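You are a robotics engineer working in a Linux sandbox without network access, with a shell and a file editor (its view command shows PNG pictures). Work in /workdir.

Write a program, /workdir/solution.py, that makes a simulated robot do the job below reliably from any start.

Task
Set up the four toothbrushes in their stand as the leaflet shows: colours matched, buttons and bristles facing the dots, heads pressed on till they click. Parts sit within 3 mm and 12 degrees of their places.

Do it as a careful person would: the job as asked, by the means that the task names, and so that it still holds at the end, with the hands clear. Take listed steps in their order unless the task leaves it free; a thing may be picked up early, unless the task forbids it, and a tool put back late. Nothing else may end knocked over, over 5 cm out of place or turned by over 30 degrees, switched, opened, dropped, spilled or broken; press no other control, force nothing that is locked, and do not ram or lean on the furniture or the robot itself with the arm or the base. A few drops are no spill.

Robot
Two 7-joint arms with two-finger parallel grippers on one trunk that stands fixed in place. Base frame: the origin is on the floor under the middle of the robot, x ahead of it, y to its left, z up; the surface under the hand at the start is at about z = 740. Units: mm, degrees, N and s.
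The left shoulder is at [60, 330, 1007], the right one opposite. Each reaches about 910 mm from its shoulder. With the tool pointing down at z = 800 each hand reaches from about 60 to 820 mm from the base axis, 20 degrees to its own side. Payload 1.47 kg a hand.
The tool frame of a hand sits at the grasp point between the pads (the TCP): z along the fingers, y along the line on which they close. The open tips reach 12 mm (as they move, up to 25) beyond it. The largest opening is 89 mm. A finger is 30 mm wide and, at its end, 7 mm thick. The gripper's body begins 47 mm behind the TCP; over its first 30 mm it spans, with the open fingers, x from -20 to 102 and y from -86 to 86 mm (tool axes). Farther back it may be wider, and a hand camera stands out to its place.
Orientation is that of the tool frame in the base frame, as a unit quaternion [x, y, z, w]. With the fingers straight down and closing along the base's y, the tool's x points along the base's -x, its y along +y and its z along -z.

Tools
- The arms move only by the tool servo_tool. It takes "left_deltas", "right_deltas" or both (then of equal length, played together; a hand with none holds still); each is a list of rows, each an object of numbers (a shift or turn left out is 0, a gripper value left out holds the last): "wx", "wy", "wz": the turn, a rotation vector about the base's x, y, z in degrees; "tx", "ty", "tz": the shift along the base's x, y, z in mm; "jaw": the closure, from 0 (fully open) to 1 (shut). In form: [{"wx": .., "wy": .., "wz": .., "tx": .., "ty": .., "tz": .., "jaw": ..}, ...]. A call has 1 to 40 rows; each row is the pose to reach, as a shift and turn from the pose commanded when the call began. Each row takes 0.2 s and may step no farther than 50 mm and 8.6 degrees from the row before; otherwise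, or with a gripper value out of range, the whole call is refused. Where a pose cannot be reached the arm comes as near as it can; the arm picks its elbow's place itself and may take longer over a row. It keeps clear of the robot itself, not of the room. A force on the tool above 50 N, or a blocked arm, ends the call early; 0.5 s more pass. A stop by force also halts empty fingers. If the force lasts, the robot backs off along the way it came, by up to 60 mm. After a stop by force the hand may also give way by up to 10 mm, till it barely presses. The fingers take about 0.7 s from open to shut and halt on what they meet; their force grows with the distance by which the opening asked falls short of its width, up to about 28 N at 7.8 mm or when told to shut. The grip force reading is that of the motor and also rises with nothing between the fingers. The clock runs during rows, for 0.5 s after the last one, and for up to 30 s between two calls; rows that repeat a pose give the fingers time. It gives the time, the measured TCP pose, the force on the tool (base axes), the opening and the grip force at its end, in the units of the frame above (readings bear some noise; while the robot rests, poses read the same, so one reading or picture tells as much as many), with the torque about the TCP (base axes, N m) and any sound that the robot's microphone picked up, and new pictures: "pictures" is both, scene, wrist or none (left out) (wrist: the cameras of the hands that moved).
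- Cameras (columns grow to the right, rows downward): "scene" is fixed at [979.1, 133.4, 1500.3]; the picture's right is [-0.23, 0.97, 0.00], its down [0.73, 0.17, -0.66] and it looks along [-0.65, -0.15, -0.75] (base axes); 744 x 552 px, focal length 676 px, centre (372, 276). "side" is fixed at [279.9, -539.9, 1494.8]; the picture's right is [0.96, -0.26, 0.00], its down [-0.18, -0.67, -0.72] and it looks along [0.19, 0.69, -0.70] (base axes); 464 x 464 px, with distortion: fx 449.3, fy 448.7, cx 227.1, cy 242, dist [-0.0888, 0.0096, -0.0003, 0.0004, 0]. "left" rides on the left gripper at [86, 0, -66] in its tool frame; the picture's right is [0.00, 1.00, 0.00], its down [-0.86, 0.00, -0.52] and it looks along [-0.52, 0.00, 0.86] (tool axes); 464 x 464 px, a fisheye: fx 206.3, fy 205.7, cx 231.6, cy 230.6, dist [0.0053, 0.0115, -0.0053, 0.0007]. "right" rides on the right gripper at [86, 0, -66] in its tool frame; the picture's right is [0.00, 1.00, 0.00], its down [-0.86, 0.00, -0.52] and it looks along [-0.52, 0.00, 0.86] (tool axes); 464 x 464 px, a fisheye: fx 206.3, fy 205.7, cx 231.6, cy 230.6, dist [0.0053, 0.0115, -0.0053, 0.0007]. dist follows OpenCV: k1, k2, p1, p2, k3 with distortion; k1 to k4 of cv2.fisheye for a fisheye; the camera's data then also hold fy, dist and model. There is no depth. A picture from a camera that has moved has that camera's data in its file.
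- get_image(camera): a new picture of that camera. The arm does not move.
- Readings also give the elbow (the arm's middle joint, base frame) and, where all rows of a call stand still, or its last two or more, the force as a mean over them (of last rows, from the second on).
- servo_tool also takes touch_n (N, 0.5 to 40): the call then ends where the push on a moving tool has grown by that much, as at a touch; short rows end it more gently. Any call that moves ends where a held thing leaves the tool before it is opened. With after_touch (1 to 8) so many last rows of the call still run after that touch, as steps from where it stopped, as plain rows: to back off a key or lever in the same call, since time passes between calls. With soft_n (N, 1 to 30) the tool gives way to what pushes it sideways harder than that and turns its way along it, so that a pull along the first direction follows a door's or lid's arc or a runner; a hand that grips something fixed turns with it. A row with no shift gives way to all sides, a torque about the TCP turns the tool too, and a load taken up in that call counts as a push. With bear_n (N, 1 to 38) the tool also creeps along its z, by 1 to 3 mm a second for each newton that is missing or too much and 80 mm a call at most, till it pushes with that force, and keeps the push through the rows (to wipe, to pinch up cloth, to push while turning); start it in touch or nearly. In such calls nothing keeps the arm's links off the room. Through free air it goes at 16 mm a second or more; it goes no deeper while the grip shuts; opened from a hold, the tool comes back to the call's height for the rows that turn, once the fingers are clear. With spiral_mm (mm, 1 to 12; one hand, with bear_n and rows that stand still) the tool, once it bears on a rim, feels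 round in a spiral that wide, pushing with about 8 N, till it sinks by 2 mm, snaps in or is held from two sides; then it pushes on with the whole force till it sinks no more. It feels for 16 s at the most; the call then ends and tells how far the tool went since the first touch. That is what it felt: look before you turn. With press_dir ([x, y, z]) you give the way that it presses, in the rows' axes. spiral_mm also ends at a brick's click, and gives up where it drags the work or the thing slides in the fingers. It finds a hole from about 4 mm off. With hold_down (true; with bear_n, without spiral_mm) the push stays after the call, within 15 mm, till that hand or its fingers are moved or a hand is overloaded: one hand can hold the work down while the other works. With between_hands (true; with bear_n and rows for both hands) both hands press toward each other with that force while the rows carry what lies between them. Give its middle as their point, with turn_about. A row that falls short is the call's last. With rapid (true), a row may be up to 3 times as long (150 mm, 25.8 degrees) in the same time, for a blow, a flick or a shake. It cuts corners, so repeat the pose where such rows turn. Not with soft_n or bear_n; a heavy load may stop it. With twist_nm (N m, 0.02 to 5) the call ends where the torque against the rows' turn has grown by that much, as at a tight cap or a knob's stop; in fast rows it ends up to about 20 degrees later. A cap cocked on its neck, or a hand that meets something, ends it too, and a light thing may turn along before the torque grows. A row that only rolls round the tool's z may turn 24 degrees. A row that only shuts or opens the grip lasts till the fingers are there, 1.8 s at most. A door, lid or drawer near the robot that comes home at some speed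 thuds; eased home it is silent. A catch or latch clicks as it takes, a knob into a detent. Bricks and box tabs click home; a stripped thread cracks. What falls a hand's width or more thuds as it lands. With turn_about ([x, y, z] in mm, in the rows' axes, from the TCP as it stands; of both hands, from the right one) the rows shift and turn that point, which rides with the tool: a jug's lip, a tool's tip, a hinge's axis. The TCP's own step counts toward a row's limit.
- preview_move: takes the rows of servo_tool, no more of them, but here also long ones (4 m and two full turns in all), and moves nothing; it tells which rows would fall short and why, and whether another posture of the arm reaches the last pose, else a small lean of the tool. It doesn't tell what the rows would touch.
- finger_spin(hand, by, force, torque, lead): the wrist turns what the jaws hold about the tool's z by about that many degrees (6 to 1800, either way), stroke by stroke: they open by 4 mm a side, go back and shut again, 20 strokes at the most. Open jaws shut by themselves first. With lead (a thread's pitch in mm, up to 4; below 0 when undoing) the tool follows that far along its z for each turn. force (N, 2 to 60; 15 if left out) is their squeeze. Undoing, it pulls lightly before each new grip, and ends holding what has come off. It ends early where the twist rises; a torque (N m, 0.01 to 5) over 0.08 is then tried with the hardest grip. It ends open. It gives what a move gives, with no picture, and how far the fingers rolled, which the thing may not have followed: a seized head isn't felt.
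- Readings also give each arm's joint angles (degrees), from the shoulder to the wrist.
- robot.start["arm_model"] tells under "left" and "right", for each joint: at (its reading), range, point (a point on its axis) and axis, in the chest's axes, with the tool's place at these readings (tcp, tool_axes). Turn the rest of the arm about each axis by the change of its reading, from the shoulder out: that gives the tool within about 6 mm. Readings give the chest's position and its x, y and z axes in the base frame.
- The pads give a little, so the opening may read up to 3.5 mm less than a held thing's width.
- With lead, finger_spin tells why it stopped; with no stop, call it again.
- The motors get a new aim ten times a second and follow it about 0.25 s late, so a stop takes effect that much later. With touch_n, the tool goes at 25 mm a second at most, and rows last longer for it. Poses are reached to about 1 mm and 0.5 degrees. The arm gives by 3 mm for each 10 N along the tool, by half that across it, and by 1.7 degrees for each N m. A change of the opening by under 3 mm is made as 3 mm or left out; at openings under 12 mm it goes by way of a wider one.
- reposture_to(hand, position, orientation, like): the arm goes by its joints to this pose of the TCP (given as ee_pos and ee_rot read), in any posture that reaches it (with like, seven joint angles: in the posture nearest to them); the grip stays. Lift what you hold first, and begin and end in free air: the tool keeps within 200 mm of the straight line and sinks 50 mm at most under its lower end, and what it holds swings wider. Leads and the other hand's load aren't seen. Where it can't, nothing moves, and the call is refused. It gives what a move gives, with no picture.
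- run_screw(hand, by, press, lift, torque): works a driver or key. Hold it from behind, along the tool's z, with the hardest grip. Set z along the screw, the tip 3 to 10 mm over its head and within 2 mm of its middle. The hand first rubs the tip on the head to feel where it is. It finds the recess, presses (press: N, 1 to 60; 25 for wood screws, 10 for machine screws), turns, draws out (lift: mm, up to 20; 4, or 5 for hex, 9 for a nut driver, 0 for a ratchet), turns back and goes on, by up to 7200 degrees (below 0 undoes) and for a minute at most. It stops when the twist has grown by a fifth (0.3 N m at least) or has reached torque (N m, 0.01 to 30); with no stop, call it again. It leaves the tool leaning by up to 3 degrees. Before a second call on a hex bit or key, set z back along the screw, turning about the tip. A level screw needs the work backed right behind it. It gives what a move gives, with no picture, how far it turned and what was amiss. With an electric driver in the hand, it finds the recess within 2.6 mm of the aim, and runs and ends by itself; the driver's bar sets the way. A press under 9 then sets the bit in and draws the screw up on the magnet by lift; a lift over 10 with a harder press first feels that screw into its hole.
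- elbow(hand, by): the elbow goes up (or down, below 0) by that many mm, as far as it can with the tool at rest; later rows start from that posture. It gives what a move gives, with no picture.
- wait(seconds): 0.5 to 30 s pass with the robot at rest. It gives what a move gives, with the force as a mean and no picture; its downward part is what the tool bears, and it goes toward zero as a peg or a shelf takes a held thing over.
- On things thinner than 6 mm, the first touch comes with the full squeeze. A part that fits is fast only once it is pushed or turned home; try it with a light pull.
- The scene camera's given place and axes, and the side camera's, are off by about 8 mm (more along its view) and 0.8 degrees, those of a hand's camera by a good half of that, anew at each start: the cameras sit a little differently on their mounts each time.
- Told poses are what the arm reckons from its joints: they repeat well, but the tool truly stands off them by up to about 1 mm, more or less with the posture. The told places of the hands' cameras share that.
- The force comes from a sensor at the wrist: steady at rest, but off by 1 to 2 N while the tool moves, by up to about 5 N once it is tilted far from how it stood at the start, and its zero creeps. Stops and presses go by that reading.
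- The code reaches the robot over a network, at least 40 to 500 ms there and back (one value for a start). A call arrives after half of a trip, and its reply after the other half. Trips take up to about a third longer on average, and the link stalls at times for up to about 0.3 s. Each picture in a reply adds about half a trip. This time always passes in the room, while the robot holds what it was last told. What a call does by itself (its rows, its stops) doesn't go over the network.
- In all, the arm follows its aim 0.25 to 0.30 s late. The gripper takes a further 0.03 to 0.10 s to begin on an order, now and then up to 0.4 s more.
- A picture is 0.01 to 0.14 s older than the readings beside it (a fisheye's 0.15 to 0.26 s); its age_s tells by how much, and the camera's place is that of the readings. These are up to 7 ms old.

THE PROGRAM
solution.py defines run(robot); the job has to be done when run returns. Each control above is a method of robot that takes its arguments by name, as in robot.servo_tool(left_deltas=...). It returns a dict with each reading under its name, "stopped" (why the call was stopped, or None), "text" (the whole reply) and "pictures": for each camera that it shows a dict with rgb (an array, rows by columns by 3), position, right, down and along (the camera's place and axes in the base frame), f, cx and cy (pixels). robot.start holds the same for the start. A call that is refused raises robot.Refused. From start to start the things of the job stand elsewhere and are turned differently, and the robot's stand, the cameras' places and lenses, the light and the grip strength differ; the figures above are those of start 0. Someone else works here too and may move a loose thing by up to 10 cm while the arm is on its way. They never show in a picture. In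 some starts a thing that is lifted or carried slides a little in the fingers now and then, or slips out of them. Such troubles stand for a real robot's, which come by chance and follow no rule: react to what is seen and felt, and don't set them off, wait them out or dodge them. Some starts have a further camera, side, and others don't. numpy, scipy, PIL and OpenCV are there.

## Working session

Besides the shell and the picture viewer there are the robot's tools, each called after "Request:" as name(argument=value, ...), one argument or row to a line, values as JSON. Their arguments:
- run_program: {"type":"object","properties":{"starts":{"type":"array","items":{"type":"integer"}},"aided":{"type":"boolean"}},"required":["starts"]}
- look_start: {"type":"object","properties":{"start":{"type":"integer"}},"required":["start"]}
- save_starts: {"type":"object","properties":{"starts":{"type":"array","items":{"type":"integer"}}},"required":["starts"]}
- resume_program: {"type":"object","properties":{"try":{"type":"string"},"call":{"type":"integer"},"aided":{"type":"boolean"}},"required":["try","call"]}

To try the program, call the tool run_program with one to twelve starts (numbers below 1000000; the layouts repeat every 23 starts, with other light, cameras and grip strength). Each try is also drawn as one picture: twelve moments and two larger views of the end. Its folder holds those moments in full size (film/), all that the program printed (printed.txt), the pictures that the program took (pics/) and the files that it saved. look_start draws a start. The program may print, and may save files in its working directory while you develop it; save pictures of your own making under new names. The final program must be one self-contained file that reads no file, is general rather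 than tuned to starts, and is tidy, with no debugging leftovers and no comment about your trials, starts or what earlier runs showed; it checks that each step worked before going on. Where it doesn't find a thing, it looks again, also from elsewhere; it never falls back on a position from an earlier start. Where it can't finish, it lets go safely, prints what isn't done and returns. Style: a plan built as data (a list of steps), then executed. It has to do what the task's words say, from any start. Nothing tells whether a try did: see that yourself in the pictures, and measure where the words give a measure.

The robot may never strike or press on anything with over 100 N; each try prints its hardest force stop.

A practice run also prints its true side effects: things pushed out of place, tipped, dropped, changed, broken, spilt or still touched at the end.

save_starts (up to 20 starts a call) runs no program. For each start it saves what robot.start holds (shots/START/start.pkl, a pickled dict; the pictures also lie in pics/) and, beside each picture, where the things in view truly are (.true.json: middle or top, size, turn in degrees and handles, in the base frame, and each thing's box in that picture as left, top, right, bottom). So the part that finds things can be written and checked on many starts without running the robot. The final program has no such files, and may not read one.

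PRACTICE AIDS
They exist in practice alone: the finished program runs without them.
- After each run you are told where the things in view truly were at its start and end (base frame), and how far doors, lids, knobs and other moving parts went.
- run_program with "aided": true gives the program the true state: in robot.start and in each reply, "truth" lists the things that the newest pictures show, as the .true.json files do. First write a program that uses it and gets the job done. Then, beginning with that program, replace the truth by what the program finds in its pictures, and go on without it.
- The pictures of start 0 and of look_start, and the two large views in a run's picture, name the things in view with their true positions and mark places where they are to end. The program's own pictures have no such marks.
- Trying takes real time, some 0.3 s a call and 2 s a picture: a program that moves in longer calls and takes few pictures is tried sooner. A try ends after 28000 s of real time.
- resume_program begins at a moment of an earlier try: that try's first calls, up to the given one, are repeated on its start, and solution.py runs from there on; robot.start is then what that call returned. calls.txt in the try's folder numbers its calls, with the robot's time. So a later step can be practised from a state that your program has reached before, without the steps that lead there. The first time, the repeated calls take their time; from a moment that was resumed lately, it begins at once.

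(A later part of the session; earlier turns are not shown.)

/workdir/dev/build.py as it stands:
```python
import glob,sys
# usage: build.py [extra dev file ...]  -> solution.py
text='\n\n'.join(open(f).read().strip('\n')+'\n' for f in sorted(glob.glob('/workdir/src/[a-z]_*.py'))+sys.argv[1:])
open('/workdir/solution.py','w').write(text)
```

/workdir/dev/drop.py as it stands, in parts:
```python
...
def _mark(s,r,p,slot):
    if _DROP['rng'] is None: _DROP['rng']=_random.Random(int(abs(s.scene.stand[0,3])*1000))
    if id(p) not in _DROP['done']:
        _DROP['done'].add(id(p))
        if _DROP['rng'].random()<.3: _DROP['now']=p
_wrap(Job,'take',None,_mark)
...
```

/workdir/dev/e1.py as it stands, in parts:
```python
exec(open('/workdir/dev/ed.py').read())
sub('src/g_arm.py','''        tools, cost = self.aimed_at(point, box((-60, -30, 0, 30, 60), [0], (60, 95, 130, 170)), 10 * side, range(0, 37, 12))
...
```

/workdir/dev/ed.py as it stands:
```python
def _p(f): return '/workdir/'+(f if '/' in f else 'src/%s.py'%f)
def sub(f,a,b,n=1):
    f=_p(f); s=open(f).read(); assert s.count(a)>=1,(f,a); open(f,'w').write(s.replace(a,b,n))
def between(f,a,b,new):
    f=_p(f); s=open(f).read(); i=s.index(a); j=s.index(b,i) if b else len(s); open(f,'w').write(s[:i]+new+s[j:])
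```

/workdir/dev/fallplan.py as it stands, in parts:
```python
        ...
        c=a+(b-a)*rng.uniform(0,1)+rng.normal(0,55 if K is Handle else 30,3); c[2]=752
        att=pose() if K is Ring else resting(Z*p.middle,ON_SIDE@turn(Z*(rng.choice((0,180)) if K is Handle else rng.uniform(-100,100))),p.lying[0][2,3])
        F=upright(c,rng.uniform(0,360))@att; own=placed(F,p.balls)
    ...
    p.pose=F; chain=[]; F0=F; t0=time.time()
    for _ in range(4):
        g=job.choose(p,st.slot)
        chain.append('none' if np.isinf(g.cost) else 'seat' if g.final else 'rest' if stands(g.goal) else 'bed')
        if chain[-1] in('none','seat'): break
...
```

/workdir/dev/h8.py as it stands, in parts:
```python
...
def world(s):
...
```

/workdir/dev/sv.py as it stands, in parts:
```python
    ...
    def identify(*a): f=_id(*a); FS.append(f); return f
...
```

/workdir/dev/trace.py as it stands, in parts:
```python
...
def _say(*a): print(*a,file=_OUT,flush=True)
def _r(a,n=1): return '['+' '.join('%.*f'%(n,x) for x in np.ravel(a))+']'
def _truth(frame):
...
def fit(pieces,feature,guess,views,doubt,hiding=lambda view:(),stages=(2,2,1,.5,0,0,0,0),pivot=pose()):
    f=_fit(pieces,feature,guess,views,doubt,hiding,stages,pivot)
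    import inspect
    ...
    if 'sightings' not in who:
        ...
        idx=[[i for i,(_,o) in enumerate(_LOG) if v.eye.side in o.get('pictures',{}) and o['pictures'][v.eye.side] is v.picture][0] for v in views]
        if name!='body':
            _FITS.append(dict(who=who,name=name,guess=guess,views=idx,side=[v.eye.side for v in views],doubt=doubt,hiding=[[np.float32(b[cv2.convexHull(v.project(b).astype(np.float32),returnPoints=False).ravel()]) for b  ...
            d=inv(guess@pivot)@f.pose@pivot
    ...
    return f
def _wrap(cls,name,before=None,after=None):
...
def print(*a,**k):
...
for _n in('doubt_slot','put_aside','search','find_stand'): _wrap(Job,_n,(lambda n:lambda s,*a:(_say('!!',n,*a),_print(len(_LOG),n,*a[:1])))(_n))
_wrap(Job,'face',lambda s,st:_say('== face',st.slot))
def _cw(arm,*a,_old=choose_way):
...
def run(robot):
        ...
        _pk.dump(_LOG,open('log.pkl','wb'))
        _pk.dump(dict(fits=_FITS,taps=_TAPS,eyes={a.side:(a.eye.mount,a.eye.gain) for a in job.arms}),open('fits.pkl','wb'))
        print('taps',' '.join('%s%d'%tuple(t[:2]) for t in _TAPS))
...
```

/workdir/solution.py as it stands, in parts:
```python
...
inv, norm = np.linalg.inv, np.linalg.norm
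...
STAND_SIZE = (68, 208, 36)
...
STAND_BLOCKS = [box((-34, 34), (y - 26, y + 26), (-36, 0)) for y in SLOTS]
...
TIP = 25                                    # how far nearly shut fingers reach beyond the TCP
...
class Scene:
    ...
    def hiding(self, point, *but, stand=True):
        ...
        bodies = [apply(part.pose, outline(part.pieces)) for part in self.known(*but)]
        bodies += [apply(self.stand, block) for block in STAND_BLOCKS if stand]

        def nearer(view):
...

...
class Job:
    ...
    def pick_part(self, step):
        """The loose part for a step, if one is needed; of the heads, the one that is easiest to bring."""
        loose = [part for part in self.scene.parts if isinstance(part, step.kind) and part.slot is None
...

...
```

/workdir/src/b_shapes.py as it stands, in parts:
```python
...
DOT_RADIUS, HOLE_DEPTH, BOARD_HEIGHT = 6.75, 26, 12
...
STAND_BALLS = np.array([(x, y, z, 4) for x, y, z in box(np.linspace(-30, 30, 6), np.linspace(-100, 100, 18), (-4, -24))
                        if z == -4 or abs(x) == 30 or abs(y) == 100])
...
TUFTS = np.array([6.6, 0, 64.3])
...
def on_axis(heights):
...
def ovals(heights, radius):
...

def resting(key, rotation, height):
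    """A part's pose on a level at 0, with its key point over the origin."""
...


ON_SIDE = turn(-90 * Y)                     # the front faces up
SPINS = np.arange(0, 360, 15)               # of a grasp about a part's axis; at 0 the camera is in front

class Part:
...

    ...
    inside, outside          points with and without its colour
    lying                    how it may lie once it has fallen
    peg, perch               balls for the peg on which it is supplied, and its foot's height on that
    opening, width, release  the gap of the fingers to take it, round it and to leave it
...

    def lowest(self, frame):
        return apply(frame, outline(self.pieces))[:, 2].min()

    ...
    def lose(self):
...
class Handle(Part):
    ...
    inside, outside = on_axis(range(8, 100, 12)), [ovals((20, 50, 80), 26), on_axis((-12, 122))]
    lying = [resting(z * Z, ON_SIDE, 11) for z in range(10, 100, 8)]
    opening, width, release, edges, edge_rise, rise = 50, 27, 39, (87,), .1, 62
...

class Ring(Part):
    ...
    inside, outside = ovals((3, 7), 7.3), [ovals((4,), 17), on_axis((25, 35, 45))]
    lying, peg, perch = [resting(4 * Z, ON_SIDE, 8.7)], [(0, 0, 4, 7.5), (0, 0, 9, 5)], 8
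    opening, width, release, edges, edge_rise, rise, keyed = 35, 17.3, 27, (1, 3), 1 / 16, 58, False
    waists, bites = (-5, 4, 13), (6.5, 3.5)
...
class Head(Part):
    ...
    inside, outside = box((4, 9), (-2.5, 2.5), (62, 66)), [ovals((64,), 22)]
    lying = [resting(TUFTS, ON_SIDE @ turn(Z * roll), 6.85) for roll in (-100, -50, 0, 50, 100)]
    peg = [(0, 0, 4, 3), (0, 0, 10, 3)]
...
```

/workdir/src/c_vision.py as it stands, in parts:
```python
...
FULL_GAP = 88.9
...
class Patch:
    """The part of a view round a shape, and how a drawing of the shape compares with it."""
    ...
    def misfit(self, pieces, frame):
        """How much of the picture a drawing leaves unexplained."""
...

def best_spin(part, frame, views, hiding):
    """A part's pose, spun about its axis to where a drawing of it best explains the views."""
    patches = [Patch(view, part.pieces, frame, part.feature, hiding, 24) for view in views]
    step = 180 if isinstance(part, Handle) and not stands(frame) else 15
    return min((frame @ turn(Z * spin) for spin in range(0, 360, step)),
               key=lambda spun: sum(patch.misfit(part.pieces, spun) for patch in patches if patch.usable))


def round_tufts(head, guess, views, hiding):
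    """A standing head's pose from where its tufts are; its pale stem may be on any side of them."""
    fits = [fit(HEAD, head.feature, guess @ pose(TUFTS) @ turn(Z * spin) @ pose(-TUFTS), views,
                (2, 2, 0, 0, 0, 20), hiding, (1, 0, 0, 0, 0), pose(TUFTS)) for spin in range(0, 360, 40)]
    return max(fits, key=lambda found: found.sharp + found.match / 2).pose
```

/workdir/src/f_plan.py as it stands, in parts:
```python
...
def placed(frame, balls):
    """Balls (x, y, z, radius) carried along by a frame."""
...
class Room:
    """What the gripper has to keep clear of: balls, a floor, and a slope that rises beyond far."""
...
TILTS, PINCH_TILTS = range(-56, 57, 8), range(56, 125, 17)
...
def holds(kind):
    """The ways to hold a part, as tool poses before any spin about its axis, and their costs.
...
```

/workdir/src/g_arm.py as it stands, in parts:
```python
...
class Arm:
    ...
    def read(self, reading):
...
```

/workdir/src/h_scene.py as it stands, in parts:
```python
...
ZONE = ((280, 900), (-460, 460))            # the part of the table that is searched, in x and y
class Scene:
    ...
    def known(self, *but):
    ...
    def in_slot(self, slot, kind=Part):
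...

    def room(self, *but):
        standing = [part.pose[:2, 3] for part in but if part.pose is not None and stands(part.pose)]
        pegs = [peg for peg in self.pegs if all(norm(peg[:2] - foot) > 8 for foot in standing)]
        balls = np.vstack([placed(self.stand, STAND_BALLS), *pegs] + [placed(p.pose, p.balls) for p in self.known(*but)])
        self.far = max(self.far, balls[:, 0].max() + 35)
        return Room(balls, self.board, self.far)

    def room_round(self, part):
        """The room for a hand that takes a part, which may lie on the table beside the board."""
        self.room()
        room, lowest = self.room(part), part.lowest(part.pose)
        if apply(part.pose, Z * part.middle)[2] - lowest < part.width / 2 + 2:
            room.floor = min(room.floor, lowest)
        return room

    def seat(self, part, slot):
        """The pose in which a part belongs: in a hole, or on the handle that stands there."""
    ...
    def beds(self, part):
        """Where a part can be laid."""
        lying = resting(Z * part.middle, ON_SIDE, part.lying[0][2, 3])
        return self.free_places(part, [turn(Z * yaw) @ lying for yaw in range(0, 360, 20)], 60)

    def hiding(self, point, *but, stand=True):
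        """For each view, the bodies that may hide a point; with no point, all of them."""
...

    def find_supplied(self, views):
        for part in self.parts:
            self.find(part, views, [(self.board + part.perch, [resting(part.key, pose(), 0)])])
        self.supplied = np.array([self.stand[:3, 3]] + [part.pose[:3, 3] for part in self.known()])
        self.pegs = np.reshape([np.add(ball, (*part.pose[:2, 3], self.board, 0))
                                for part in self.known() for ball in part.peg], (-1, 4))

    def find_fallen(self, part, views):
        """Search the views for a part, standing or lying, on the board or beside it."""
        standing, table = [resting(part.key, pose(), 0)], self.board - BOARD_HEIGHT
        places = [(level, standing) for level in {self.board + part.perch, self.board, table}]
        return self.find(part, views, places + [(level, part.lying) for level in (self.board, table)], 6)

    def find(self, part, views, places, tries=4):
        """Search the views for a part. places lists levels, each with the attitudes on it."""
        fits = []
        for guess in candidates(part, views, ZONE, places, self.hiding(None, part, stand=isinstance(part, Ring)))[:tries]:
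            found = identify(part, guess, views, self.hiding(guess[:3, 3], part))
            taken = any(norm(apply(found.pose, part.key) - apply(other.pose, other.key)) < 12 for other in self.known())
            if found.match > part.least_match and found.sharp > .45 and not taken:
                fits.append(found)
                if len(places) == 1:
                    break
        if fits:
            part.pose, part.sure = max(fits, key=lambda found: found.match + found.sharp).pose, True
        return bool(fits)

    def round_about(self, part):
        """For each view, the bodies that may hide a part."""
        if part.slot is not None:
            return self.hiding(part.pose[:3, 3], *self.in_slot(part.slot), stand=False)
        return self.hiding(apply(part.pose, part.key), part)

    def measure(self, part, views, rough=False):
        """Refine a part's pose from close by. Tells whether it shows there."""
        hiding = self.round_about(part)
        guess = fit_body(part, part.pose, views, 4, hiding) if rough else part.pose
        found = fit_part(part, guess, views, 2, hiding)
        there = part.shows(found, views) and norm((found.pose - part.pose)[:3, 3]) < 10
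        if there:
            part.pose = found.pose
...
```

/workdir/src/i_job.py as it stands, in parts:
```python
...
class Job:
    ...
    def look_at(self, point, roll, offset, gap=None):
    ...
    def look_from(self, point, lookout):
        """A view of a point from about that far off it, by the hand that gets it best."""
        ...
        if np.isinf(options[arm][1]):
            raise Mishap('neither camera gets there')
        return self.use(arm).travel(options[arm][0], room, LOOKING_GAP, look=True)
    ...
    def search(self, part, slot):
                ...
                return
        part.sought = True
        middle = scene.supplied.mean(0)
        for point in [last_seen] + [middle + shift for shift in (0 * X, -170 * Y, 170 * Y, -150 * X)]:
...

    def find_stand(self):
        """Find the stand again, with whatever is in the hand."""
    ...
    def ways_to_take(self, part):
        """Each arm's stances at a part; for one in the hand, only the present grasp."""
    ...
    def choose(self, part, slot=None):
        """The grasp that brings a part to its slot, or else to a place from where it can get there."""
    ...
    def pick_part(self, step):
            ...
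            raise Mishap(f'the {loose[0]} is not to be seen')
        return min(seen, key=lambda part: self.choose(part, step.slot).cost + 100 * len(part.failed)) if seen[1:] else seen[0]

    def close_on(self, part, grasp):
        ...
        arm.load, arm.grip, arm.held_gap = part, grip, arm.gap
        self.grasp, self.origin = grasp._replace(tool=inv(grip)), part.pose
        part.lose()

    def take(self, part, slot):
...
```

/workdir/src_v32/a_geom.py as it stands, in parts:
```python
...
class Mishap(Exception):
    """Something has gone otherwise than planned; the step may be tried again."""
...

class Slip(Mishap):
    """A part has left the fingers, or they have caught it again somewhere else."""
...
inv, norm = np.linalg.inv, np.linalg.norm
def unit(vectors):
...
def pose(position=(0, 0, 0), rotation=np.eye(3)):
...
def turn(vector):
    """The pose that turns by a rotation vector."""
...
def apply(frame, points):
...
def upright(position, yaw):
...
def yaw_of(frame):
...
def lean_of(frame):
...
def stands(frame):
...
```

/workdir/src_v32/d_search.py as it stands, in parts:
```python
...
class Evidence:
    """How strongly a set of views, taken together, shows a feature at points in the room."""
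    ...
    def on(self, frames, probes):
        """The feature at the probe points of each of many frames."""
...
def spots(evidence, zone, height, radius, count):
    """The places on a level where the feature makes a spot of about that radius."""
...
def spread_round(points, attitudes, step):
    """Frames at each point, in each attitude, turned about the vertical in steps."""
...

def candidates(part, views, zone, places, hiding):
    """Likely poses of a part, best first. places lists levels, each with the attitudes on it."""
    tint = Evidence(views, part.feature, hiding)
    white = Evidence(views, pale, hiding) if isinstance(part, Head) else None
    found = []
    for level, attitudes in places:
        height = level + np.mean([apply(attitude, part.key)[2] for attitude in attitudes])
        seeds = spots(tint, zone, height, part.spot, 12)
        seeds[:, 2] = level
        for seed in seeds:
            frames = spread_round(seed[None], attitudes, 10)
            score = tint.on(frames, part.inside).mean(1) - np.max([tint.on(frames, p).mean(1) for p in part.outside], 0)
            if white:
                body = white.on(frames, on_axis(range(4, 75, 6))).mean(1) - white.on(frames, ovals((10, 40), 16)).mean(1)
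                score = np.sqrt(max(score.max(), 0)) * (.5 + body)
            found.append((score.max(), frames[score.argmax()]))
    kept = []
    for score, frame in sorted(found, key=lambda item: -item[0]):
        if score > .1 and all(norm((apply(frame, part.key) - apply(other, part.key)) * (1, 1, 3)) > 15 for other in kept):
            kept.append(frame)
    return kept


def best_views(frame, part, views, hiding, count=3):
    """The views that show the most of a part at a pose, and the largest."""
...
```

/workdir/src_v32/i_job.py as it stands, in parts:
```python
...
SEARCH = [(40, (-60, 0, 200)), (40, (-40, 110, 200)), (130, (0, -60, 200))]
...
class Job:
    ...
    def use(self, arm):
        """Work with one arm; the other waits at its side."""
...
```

View /workdir/v/a.png

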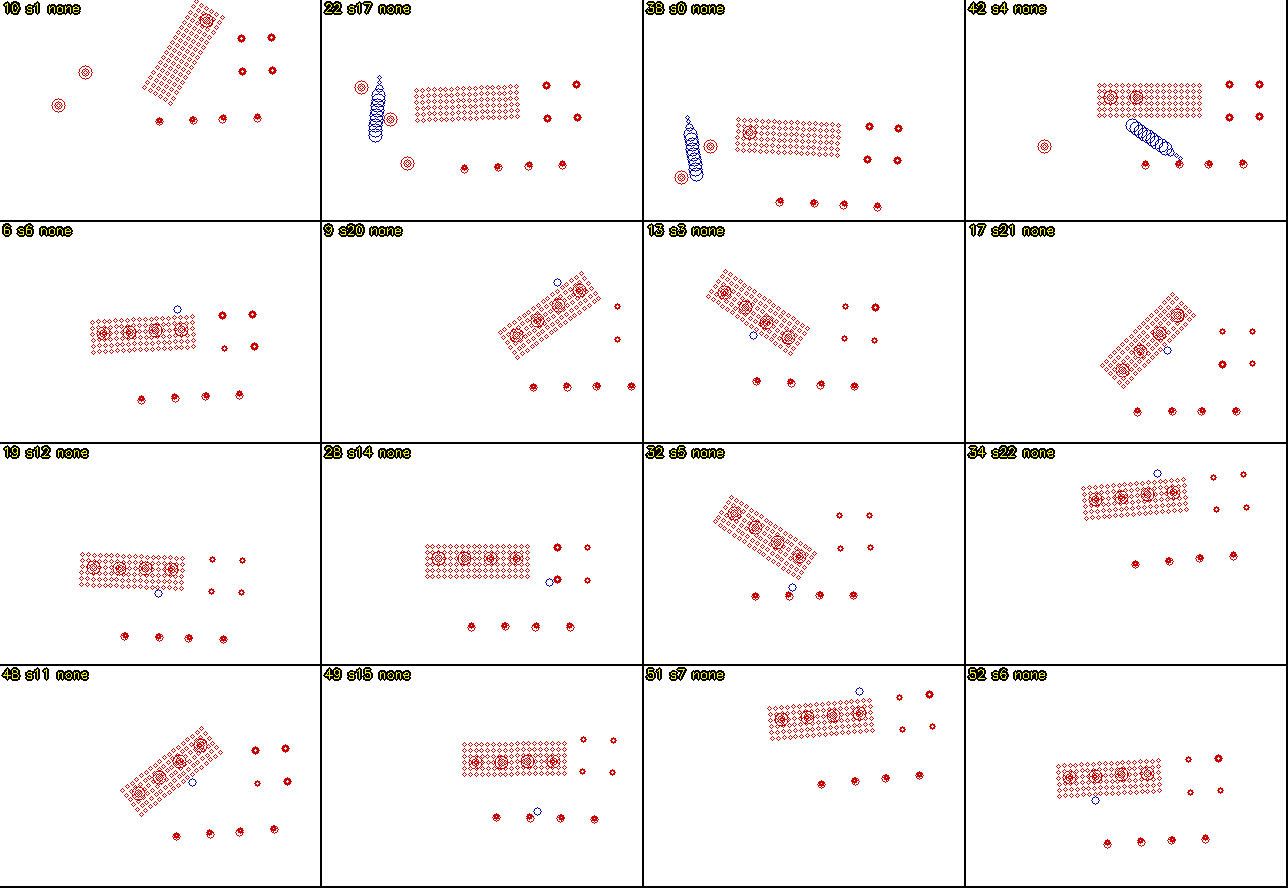

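```bash
cd /workdir && cat > dev/wall.py <<'EOF'
exec(open('dev/h8.py').read().split("if __name__")[0])
for edges,T in (((1,3),range(-56,57,8)),((1,3,4.5),range(-56,57,8)),((1,3,4.5),range(-56,57,4))):
  Ring.edges=edges; TILTS=T; holds.cache_clear(); out=[]
  for s in (0,3,7):
    job=world(s); sc=job.scene
    for i in range(4):
        h=[p for p in sc.parts if type(p) is Handle and p.colour==sc.colours[i]][0]; h.pose=sc.seat(h,i); h.slot=i
    p=sc.parts[4]; p.strayed=True
    for side in (1,-1):
      for y in (0,26,85):
        for d in (9,11,13,15,17,19,22,25,30,35,99):
            p.pose=sc.stand@pose((side*(34+d),y,-36))
            if min(c.min() for c in job.ways_to_take(p).values())<np.inf: break
        out.append(d)
  print(edges,T,out)
EOF
python3 dev/wall.py
```

```text
(1, 3) range(-56, 57, 8) [99, 35, 25, 99, 19, 19, 15, 15, 25, 17, 9, 13, 99, 35, 25, 99, 99, 35]
(1, 3, 4.5) range(-56, 57, 8) [99, 35, 25, 99, 15, 15, 11, 15, 25, 15, 9, 13, 99, 35, 25, 99, 99, 35]
(1, 3, 4.5) range(-56, 57, 4) [99, 25, 25, 99, 15, 15, 11, 15, 25, 15, 9, 13, 99, 35, 25, 99, 99, 35]
```

```bash
cd /workdir && cat > /tmp/e4.py <<'EOF'
exec(open('/workdir/dev/ed.py').read())
sub('b_shapes',"35, 17.3, 27, (1, 3), 1 / 16","35, 17.3, 27, (1, 3, 4.5), 1 / 16")
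sub('dev/fallplan.py',"""    for _ in range(4):
        g=job.choose(p,st.slot)
""","""    for _ in range(5):
        g=job.choose(p,st.slot)
        if np.isinf(g.cost) and 'later' not in chain:
            chain.append('later')
            for s2 in steps:
                if s2.slot!=st.slot and not sc.in_slot(s2.slot,s2.kind):
                    q=min([q for q in sc.parts if type(q) is s2.kind and q.slot is None and q is not p and (s2.kind is Head or q.colour==sc.colours[s2.slot])],key=lambda q:norm((q.pose-p.pose)[:2,3]))
                    q.pose=sc.seat(q,s2.slot); q.slot=s2.slot
            continue
""")
EOF
python3 /tmp/e4.py; (OMP_NUM_THREADS=1 timeout 570 python3 dev/fallplan.py handle 60 1 & OMP_NUM_THREADS=1 timeout 570 python3 dev/fallplan.py ring 100; wait); python3 -c "
import cv2,numpy as np
a,b=cv2.imread('v/handle.png'),cv2.imread('v/ring.png'); w=max(a.shape[1],b.shape[1]); cv2.imwrite('v/a.png',np.vstack([np.pad(x,((0,0),(0,w-x.shape[1]),(0,0))) for x in (a,b)]))"
```

```text
handle {'bed rest seat': 23, 'rest seat': 32, 'later none': 1, 'later rest seat': 2, 'later bed rest seat': 1, 'bed bed rest seat': 1} 5.403057098388672
ring {'seat': 77, 'later none': 13, 'later seat': 10} 10.463719129562378
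```

View /workdir/v/a.png

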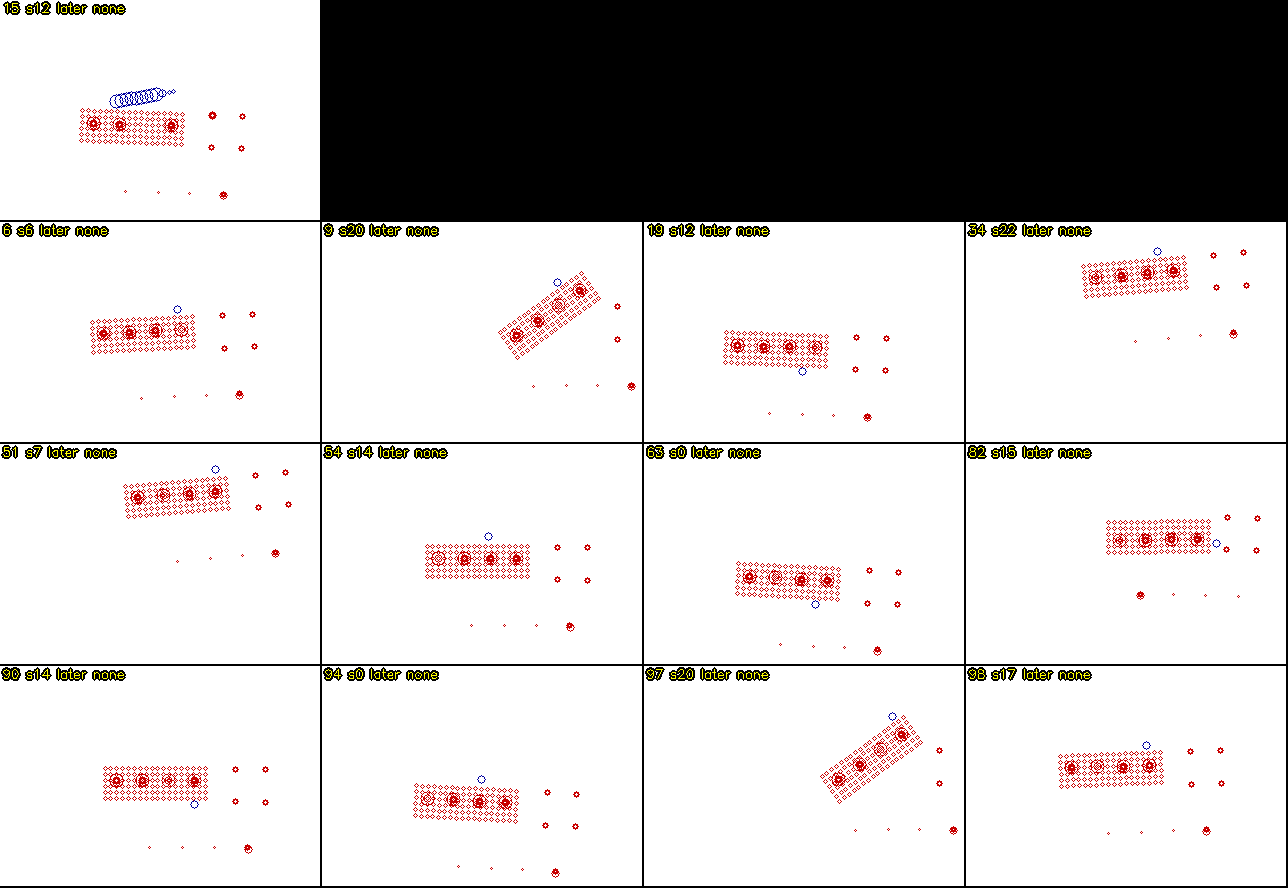

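```bash
cd /workdir
cat > /tmp/e5.py <<'EOF'
exec(open('/workdir/dev/ed.py').read())
between('b_shapes',"def resting(","SPINS = np",'''def lying_on(keys, slants, rolls=(0,)):
    """The attitudes of a lying part with one of its key points at the origin; unrolled, its front is up."""
    return [turn(Y * (slant - 90)) @ turn(Z * roll) @ pose(-key) for key in keys for slant in slants for roll in rolls]


''')
sub('b_shapes',"    lying                    how it may lie once it has fallen\n","    lying, radius            how it may lie once it has fallen, and how high its axis is then\n")
sub('b_shapes',"lying = [resting(z * Z, ON_SIDE, 11) for z in range(10, 100, 8)]","lying, radius = lying_on(on_axis(range(10, 100, 8)), (0, -14, 14, -28, 28)), 11")
sub('b_shapes',"    lying, peg, perch = [resting(4 * Z, ON_SIDE, 8.7)], [(0, 0, 4, 7.5), (0, 0, 9, 5)], 8\n","    lying, radius = lying_on([4 * Z], (0, 50)), 8.7\n    peg, perch = [(0, 0, 4, 7.5), (0, 0, 9, 5)], 8\n")
sub('b_shapes',"lying = [resting(TUFTS, ON_SIDE @ turn(Z * roll), 6.85) for roll in (-100, -50, 0, 50, 100)]","lying, radius = lying_on([TUFTS], (0, -10, 10, -25), (0, -50, 50, -100, 100)), 6.85")
between('d_search',"def candidates(","def best_views(",'''def candidates(part, views, zone, places, hiding):
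    """Likely poses of a part, best first. places lists heights, each with the attitudes about it."""
    tint = Evidence(views, part.feature, hiding)
    white = Evidence(views, pale, hiding) if isinstance(part, Head) else None
    found = []
    for height, attitudes in places:
        for seed in spots(tint, zone, height, part.spot, 12 if len(attitudes) == 1 else 5):
            frames = spread_round(seed[None], attitudes, 6)
            score = tint.on(frames, part.inside).mean(1) - np.max([tint.on(frames, p).mean(1) for p in part.outside], 0)
            if white:
                body = white.on(frames, on_axis(range(4, 75, 6))).mean(1) - white.on(frames, ovals((10, 40), 16)).mean(1)
                score = np.sqrt(max(score.max(), 0)) * (.5 + body)
            found.append((score.max(), frames[score.argmax()]))
    kept = []
    for score, frame in sorted(found, key=lambda item: -item[0]):
        if score > .1 and all(norm((apply(frame, part.key) - apply(other, part.key)) * (1, 1, 3)) > 15
                              or abs(frame[:3, 2] @ other[:3, 2]) < .85 for other in kept):
            kept.append(frame)
    return kept


''')
between('c_vision',"def best_spin(","def round_tufts(",'''def best_spin(part, frame, views, hiding):
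    """A part's pose, spun about its axis to where a drawing of it best explains the views.

    A lying handle may also be the other way round.
    """
    frames, margin = [frame], 24
    if isinstance(part, Handle) and not stands(frame):
        frames, margin = [frame, part.end_for_end(frame)], 50
    patches = [Patch(view, part.pieces, frame, part.feature, hiding, margin) for view in views]
    return min((frame @ turn(Z * spin) for frame in frames for spin in range(0, 360, 15 * len(frames))),
               key=lambda spun: sum(patch.misfit(part.pieces, spun) for patch in patches if patch.usable))


''')
sub('b_shapes',"    def lowest(self, frame):","""    def end_for_end(self, frame):
        return frame @ pose(Z * 2 * self.middle) @ turn(X * 180)

    def lowest(self, frame):""")
between('h_scene',"    def room(self, *but):","    def seat(self",'''    def room(self, *but):
        standing = [part.pose[:2, 3] for part in but if part.pose is not None and stands(part.pose)]
        pegs = [peg for peg in self.pegs if all(norm(peg[:2] - foot) > 8 for foot in standing)]
        things = {part: placed(part.pose, part.balls) for part in self.known()} | {self: placed(self.stand, STAND_BALLS)}
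        far = max(self.far, *(balls[:, 0].max() + 20 for balls in things.values()))
        return Room(np.vstack([balls for thing, balls in things.items() if thing not in but] + pegs), self.board, far)

    def room_round(self, part):
        """The room for a hand that takes a part, which may lie on the table beside the board."""
        room, lowest = self.room(part), part.lowest(part.pose)
        if apply(part.pose, Z * part.middle)[2] - lowest < part.width / 2 + 2:
            room.floor = min(room.floor, lowest)
        return room

''')
sub('h_scene',"""        lying = resting(Z * part.middle, ON_SIDE, part.lying[0][2, 3])
""","""        lying = pose(Z * part.radius) @ lying_on([Z * part.middle], [0])[0]
""")
between('h_scene',"    def find_supplied(self","    def round_about(",'''    def find_supplied(self, views):
        for part in self.parts:
            self.find(part, views, ZONE, [(self.board + part.perch + part.key[2], [pose(-part.key)])], 4)
        self.supplied = np.array([self.stand[:3, 3]] + [part.pose[:3, 3] for part in self.known()])
        self.pegs = np.reshape([np.add(ball, (*part.pose[:2, 3], self.board, 0))
                                for part in self.known() for ball in part.peg], (-1, 4))
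        self.far = self.room().far + 15

    def levels(self, part):
        """The heights on which a part may stand: table, board, peg and the top of the stand."""
        return sorted({self.board - BOARD_HEIGHT, self.board, self.board + part.perch, self.stand[2, 3]})

    def find_stray(self, part, views, zone):
        """Search the views for a part that may stand, lie or lean anywhere in a zone."""
        places = [(level + part.key[2], [pose(-part.key)]) for level in self.levels(part)]
        places += [(self.board + part.radius + rise, part.lying) for rise in (-BOARD_HEIGHT, -6, 0, 6, 14, 24, 36, 48)]
        if not self.find(part, views, zone, places, 6):
            return False
        if isinstance(part, Ring) and part.pose[:3, 2] @ (Z - .3 * X) < 0:
            part.pose = part.end_for_end(part.pose)
        foot = apply(part.pose, Z * part.middle) - Z * part.middle
        level = min(self.levels(part), key=lambda level: abs(level - foot[2]))
        if lean_of(part.pose) < 8 and abs(level - foot[2]) < 3:
            part.pose = upright((*foot[:2], level), yaw_of(part.pose))
        return True

    def find(self, part, views, zone, places, tries):
        """Search the views for a part. places lists heights, each with the attitudes about it."""
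        fits = []
        for guess in candidates(part, views, zone, places, self.hiding(None, part, stand=False))[:tries]:
            found = identify(part, guess, views, self.hiding(apply(guess, part.key), part))
            taken = any(norm(apply(found.pose, part.key) - apply(other.pose, other.key)) < 12 for other in self.known(part))
            if found.match > part.least_match and found.sharp > .45 and not taken:
                fits.append(found)
                if len(places) == 1:
                    break
        if fits:
            part.pose, part.sure = max(fits, key=lambda found: found.match + found.sharp).pose, True
        return bool(fits)

''')
sub('h_scene',"self.hiding(None, part, stand=False))[:tries]","self.hiding(None, part, stand=isinstance(part, Ring)))[:tries]")
between('i_job',"        part.sought = True\n","    def find_stand(",'''        part.strayed = True
        zone, middle = ((ZONE[0][0], scene.far + 40), ZONE[1]), scene.supplied.mean(0)
        for point in [last_seen] + [middle + shift for shift in (0 * X, -170 * Y, 170 * Y, -150 * X)]:
            part.lose()
            point = np.r_[point[:2], scene.board]
            self.use(min(self.arms, key=lambda arm: norm(point - arm.shoulder) - 90 * (arm is self.arm)))
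            views = [self.look_at(point, *vantage, FULL_GAP) for vantage in SEARCH]
            if scene.find_stray(part, views, zone) and self.examine(part, views):
                break
        else:
            part.lose()
        part.sought = True

    def examine(self, part, views):
        """Find a part again from close by, from both its sides."""
        middle = apply(part.pose, Z * part.middle)
        across = Y if stands(part.pose) else unit(np.cross(Z, part.pose[:3, 2]))
        for side in (across, -across):
            with contextlib.suppress(OutOfSight):
                views.append(self.look_from(middle, 65 * side + 115 * Z))
        return self.scene.find_stray(part, views, middle[:2, None] + (-60, 60))

''')
sub('i_job',"raise Mishap('neither camera gets there')","raise OutOfSight('neither camera gets there')")
sub('a_geom','class Slip(Mishap):','class OutOfSight(Mishap):\n    """No camera gets a view of a place."""\n\n\nclass Slip(Mishap):')
sub('dev/fallplan.py',"resting(Z*p.middle,ON_SIDE@turn(Z*(rng.choice((0,180)) if K is Handle else rng.uniform(-100,100))),p.lying[0][2,3])","pose(Z*p.radius)@lying_on([Z*p.middle],[0],[rng.choice((0,180)) if K is Handle else rng.uniform(-100,100)])[0]")
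EOF
python3 /tmp/e5.py; grep -n "resting\|ON_SIDE\|find_fallen" src/*.py; cat dev/sv.py | head -30
```

```text
# offline: survey part finding vs truth. usage: sv.py kinds run...
exec(open('/workdir/dev/lib.py').read())
sys.path.insert(0,'/workdir/dev'); from layouts import layout
def survey_inputs(R):
    f=[f for f in R.fits if f['who']=='measure_stand'][0]
    idx=[i for i in range(f['call']) if R.L[i][1].get('pictures')][1:]
    views=[R.view(i) for i in idx]
    T={}
    for w,o in R.L[:f['call']]:
        for t in o.get('truth') or []: T[(t['name'],tuple(t['centre']))]=t
    T=list(T.values())
    st=f['fit'][0]; cols=search_stand(views[-5:],ZONE,st[2,3])[1]
    return views,Scene(st,cols),T
def err(p,T):
    w=type(p).__name__.lower()
    c=[t for t in T if w in t['name'] and (w=='head' or p.colour in t['name'])]
    t=min(c,key=lambda t:norm(np.array(t['centre'][:2])-p.pose[:2,3]))
    return norm(np.array(t['centre'][:2])-p.pose[:2,3]),wrap(yaw_of(p.pose)-t['yaw']+90)*p.keyed,t
if __name__=='__main__':
  for run in sys.argv[2:]:
    R=Run(run); views,sc,T=survey_inputs(R); out=''; t0=time.time()
    FS=[]; _id=identify
    def identify(*a): f=_id(*a); FS.append(f); return f
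    for p in sc.parts:
        if type(p).__name__[:2] not in sys.argv[1]:
            w=type(p).__name__.lower(); c=[t for t in T if w in t['name'] and (w=='head' or p.colour in t['name'])]
            if w!='head': p.pose=tpose(c[0])
            continue
        n=len(FS)
        if sc.find(p,views,[(sc.board+p.perch,[resting(p.key,pose(),0)])]):
```

```bash
cd /workdir && cat > /tmp/e6.py <<'EOF'
exec(open('/workdir/dev/ed.py').read())
sub('h_scene',"""        bodies += [apply(self.stand, block) for block in STAND_BLOCKS if stand]
""","""        if stand and (point is None or (2 * abs(apply(inv(self.stand), point)) > STAND_SIZE)[:2].any()):
            bodies += [apply(self.stand, block) for block in STAND_BLOCKS]
""")
sub('h_scene',"""        for guess in candidates(part, views, zone, places, self.hiding(None, part, stand=isinstance(part, Ring)))[:tries]:
""","""        hiding = self.hiding(None, part, stand=isinstance(part, Ring) and not part.strayed)
        for guess in candidates(part, views, zone, places, hiding)[:tries]:
""")
sub('dev/sv.py',"sc.find(p,views,[(sc.board+p.perch,[resting(p.key,pose(),0)])])","sc.find(p,views,ZONE,[(sc.board+p.perch+p.key[2],[pose(-p.key)])],4)")
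sub('dev/trace.py',"_wrap(Job,'face',",'''_STRAYS=[]
def _idx(views): return [([i for i,(_,o) in enumerate(_LOG) if v.eye.side in o.get('pictures',{}) and o['pictures'][v.eye.side] is v.picture][0],v.eye.side) for v in views]
def _fs(s,p,views,zone): _STRAYS.append(dict(call=len(_LOG),part=s.parts.index(p),views=_idx(views),zone=zone,parts=[(q.pose,q.slot,q.strayed) for q in s.parts],scene={k:v for k,v in vars(s).items() if k!='parts'}))
def _fs2(s,r,p,views,zone):
    _STRAYS[-1]['found']=p.pose if r else None; _S['word']=type(p).__name__.lower()
    _say('   stray',p,len(views),(_r(apply(p.pose,Z*dict(handle=66,ring=4,head=37.5)[_S['word']]),0)+' lean %.0f'%lean_of(p.pose)+_truth(p.pose)) if r else 'none')
_wrap(Scene,'find_stray',_fs,_fs2)
def _co(s,p,g): _say('   grasp',g.arm.side,'cost %.0f'%g.cost,'tilt %.0f'%(180-lean_of(g.tool)),'at',_r(apply(g.tool,Z*TIP),0),'final' if g.final else 'to '+_r(g.goal[:3,3],0)+' lean %.0f'%lean_of(g.goal))
_wrap(Job,'close_on',_co)
_wrap(Job,'face',''')
sub('dev/trace.py',"dict(fits=_FITS,","dict(strays=_STRAYS,fits=_FITS,")
sub('dev/trace.py',"        if name!='body':\n","        if name!='body' and (who!='identify' or len(_LOG)<18):\n")
sub('dev/drop.py',"random()<.3:","random()<(.15 if isinstance(p,Head) else .3):")
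sub('i_job',"""        return min(seen, key=lambda part: self.choose(part, step.slot).cost + 100 * len(part.failed)) if seen[1:] else seen[0]
""","""        strays = [part.last_seen for part in self.scene.parts if part.strayed and part.slot is None and part not in loose]

        def cost(part):
            aside = min((norm(part.pose[:3, 3] - stray) for stray in strays), default=0)
            return self.choose(part, step.slot).cost + 100 * len(part.failed) + aside / 4
        return min(seen, key=cost) if seen[1:] else seen[0]
""")
sub('i_job','''"""The loose part for a step, if one is needed; of the heads, the one that is easiest to bring."""''','''"""The loose part for a step, if one is needed; of the heads, one that is easy to bring or in the way."""''')
EOF
python3 /tmp/e6.py; python3 dev/build.py dev/trace.py dev/drop.py; python3 -m pyflakes solution.py 2>&1 | head; python3 dev/sv.py HaRiHe 021_start46 021_start55 2>&1 | cut -c1-260
```

```text
python3.13: No module named pyflakes
021_start46  | 1.3 1 s0.90 | 1.3 2 s0.87 | 0.5 3 s0.87 | 1.6 1 s0.90 | 2.9 -0 s0.91 | 2.5 -0 s0.80 | 3.6 -0 s0.88! | 0.8 -0 s0.94 | 1.8 -3 s0.64 | 1.2 -0 s0.68 | 1.9 -2 s0.68 | 2.2 0 s0.70 18s
021_start55  | 0.9 1 s0.91 | 0.1 1 s0.89 | 0.8 2 s0.89 | 1.0 2 s0.90 | 1.9 -0 s0.90 | 4.2 -0 s0.85! | 2.0 -0 s0.91 | 0.9 -0 s0.95 | 2.0 0 s0.74 | 2.3 -3 s0.79 | 1.8 1 s0.74 | 1.8 -5 s0.72 18s
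```

```bash
cd /workdir && cat > /tmp/e7.py <<'EOF'
exec(open('/workdir/dev/ed.py').read())
sub('h_scene',"""        standing = [part.pose[:2, 3] for part in but if part.pose is not None and stands(part.pose)]
        pegs = [peg for peg in self.pegs if all(norm(peg[:2] - foot) > 8 for foot in standing)]
""","""        pegs = self.pegs[~np.any([self.peg_under(part) for part in but], 0)] if but else self.pegs
""")
sub('h_scene',"if thing not in but] + pegs)","if thing not in but] + [pegs])")
sub('h_scene',"    def room(self, *but):","""    def peg_under(self, part):
        \"\"\"Which of the pegs' balls a part stands on.\"\"\"
        if part.pose is None or not stands(part.pose):
            return np.zeros(len(self.pegs), bool)
        return norm(self.pegs[:, :3] - part.pose[:3, 3], axis=1) < np.hypot(8, self.pegs[:, 2] - part.pose[2, 3]) * (part.slot is None)

    def room(self, *but):""")
sub('h_scene',"norm(self.pegs[:, :3] - part.pose[:3, 3], axis=1) < np.hypot(8, self.pegs[:, 2] - part.pose[2, 3]) * (part.slot is None)","norm(self.pegs[:, :2] - part.pose[:2, 3], axis=1) < 8")
sub('i_job',"        self.grasp, self.origin = grasp._replace(tool=inv(grip)), part.pose\n","        self.grasp, self.origin = grasp._replace(tool=inv(grip)), part.pose\n        scene.pegs[scene.peg_under(part), :2] = part.pose[:2, 3]\n")
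EOF
python3 /tmp/e7.py; python3 dev/h8.py 2 | sed 's/\[[^]]*\]//g'; python3 dev/build.py dev/trace.py dev/drop.py; python3 -c "import solution"
```

```text
2: l180/8 l180/8 l90/8 l90/0 r285/16 r315/8 r135/0 r120/16 l195/16 l210/16 r330/8 l30/16
```

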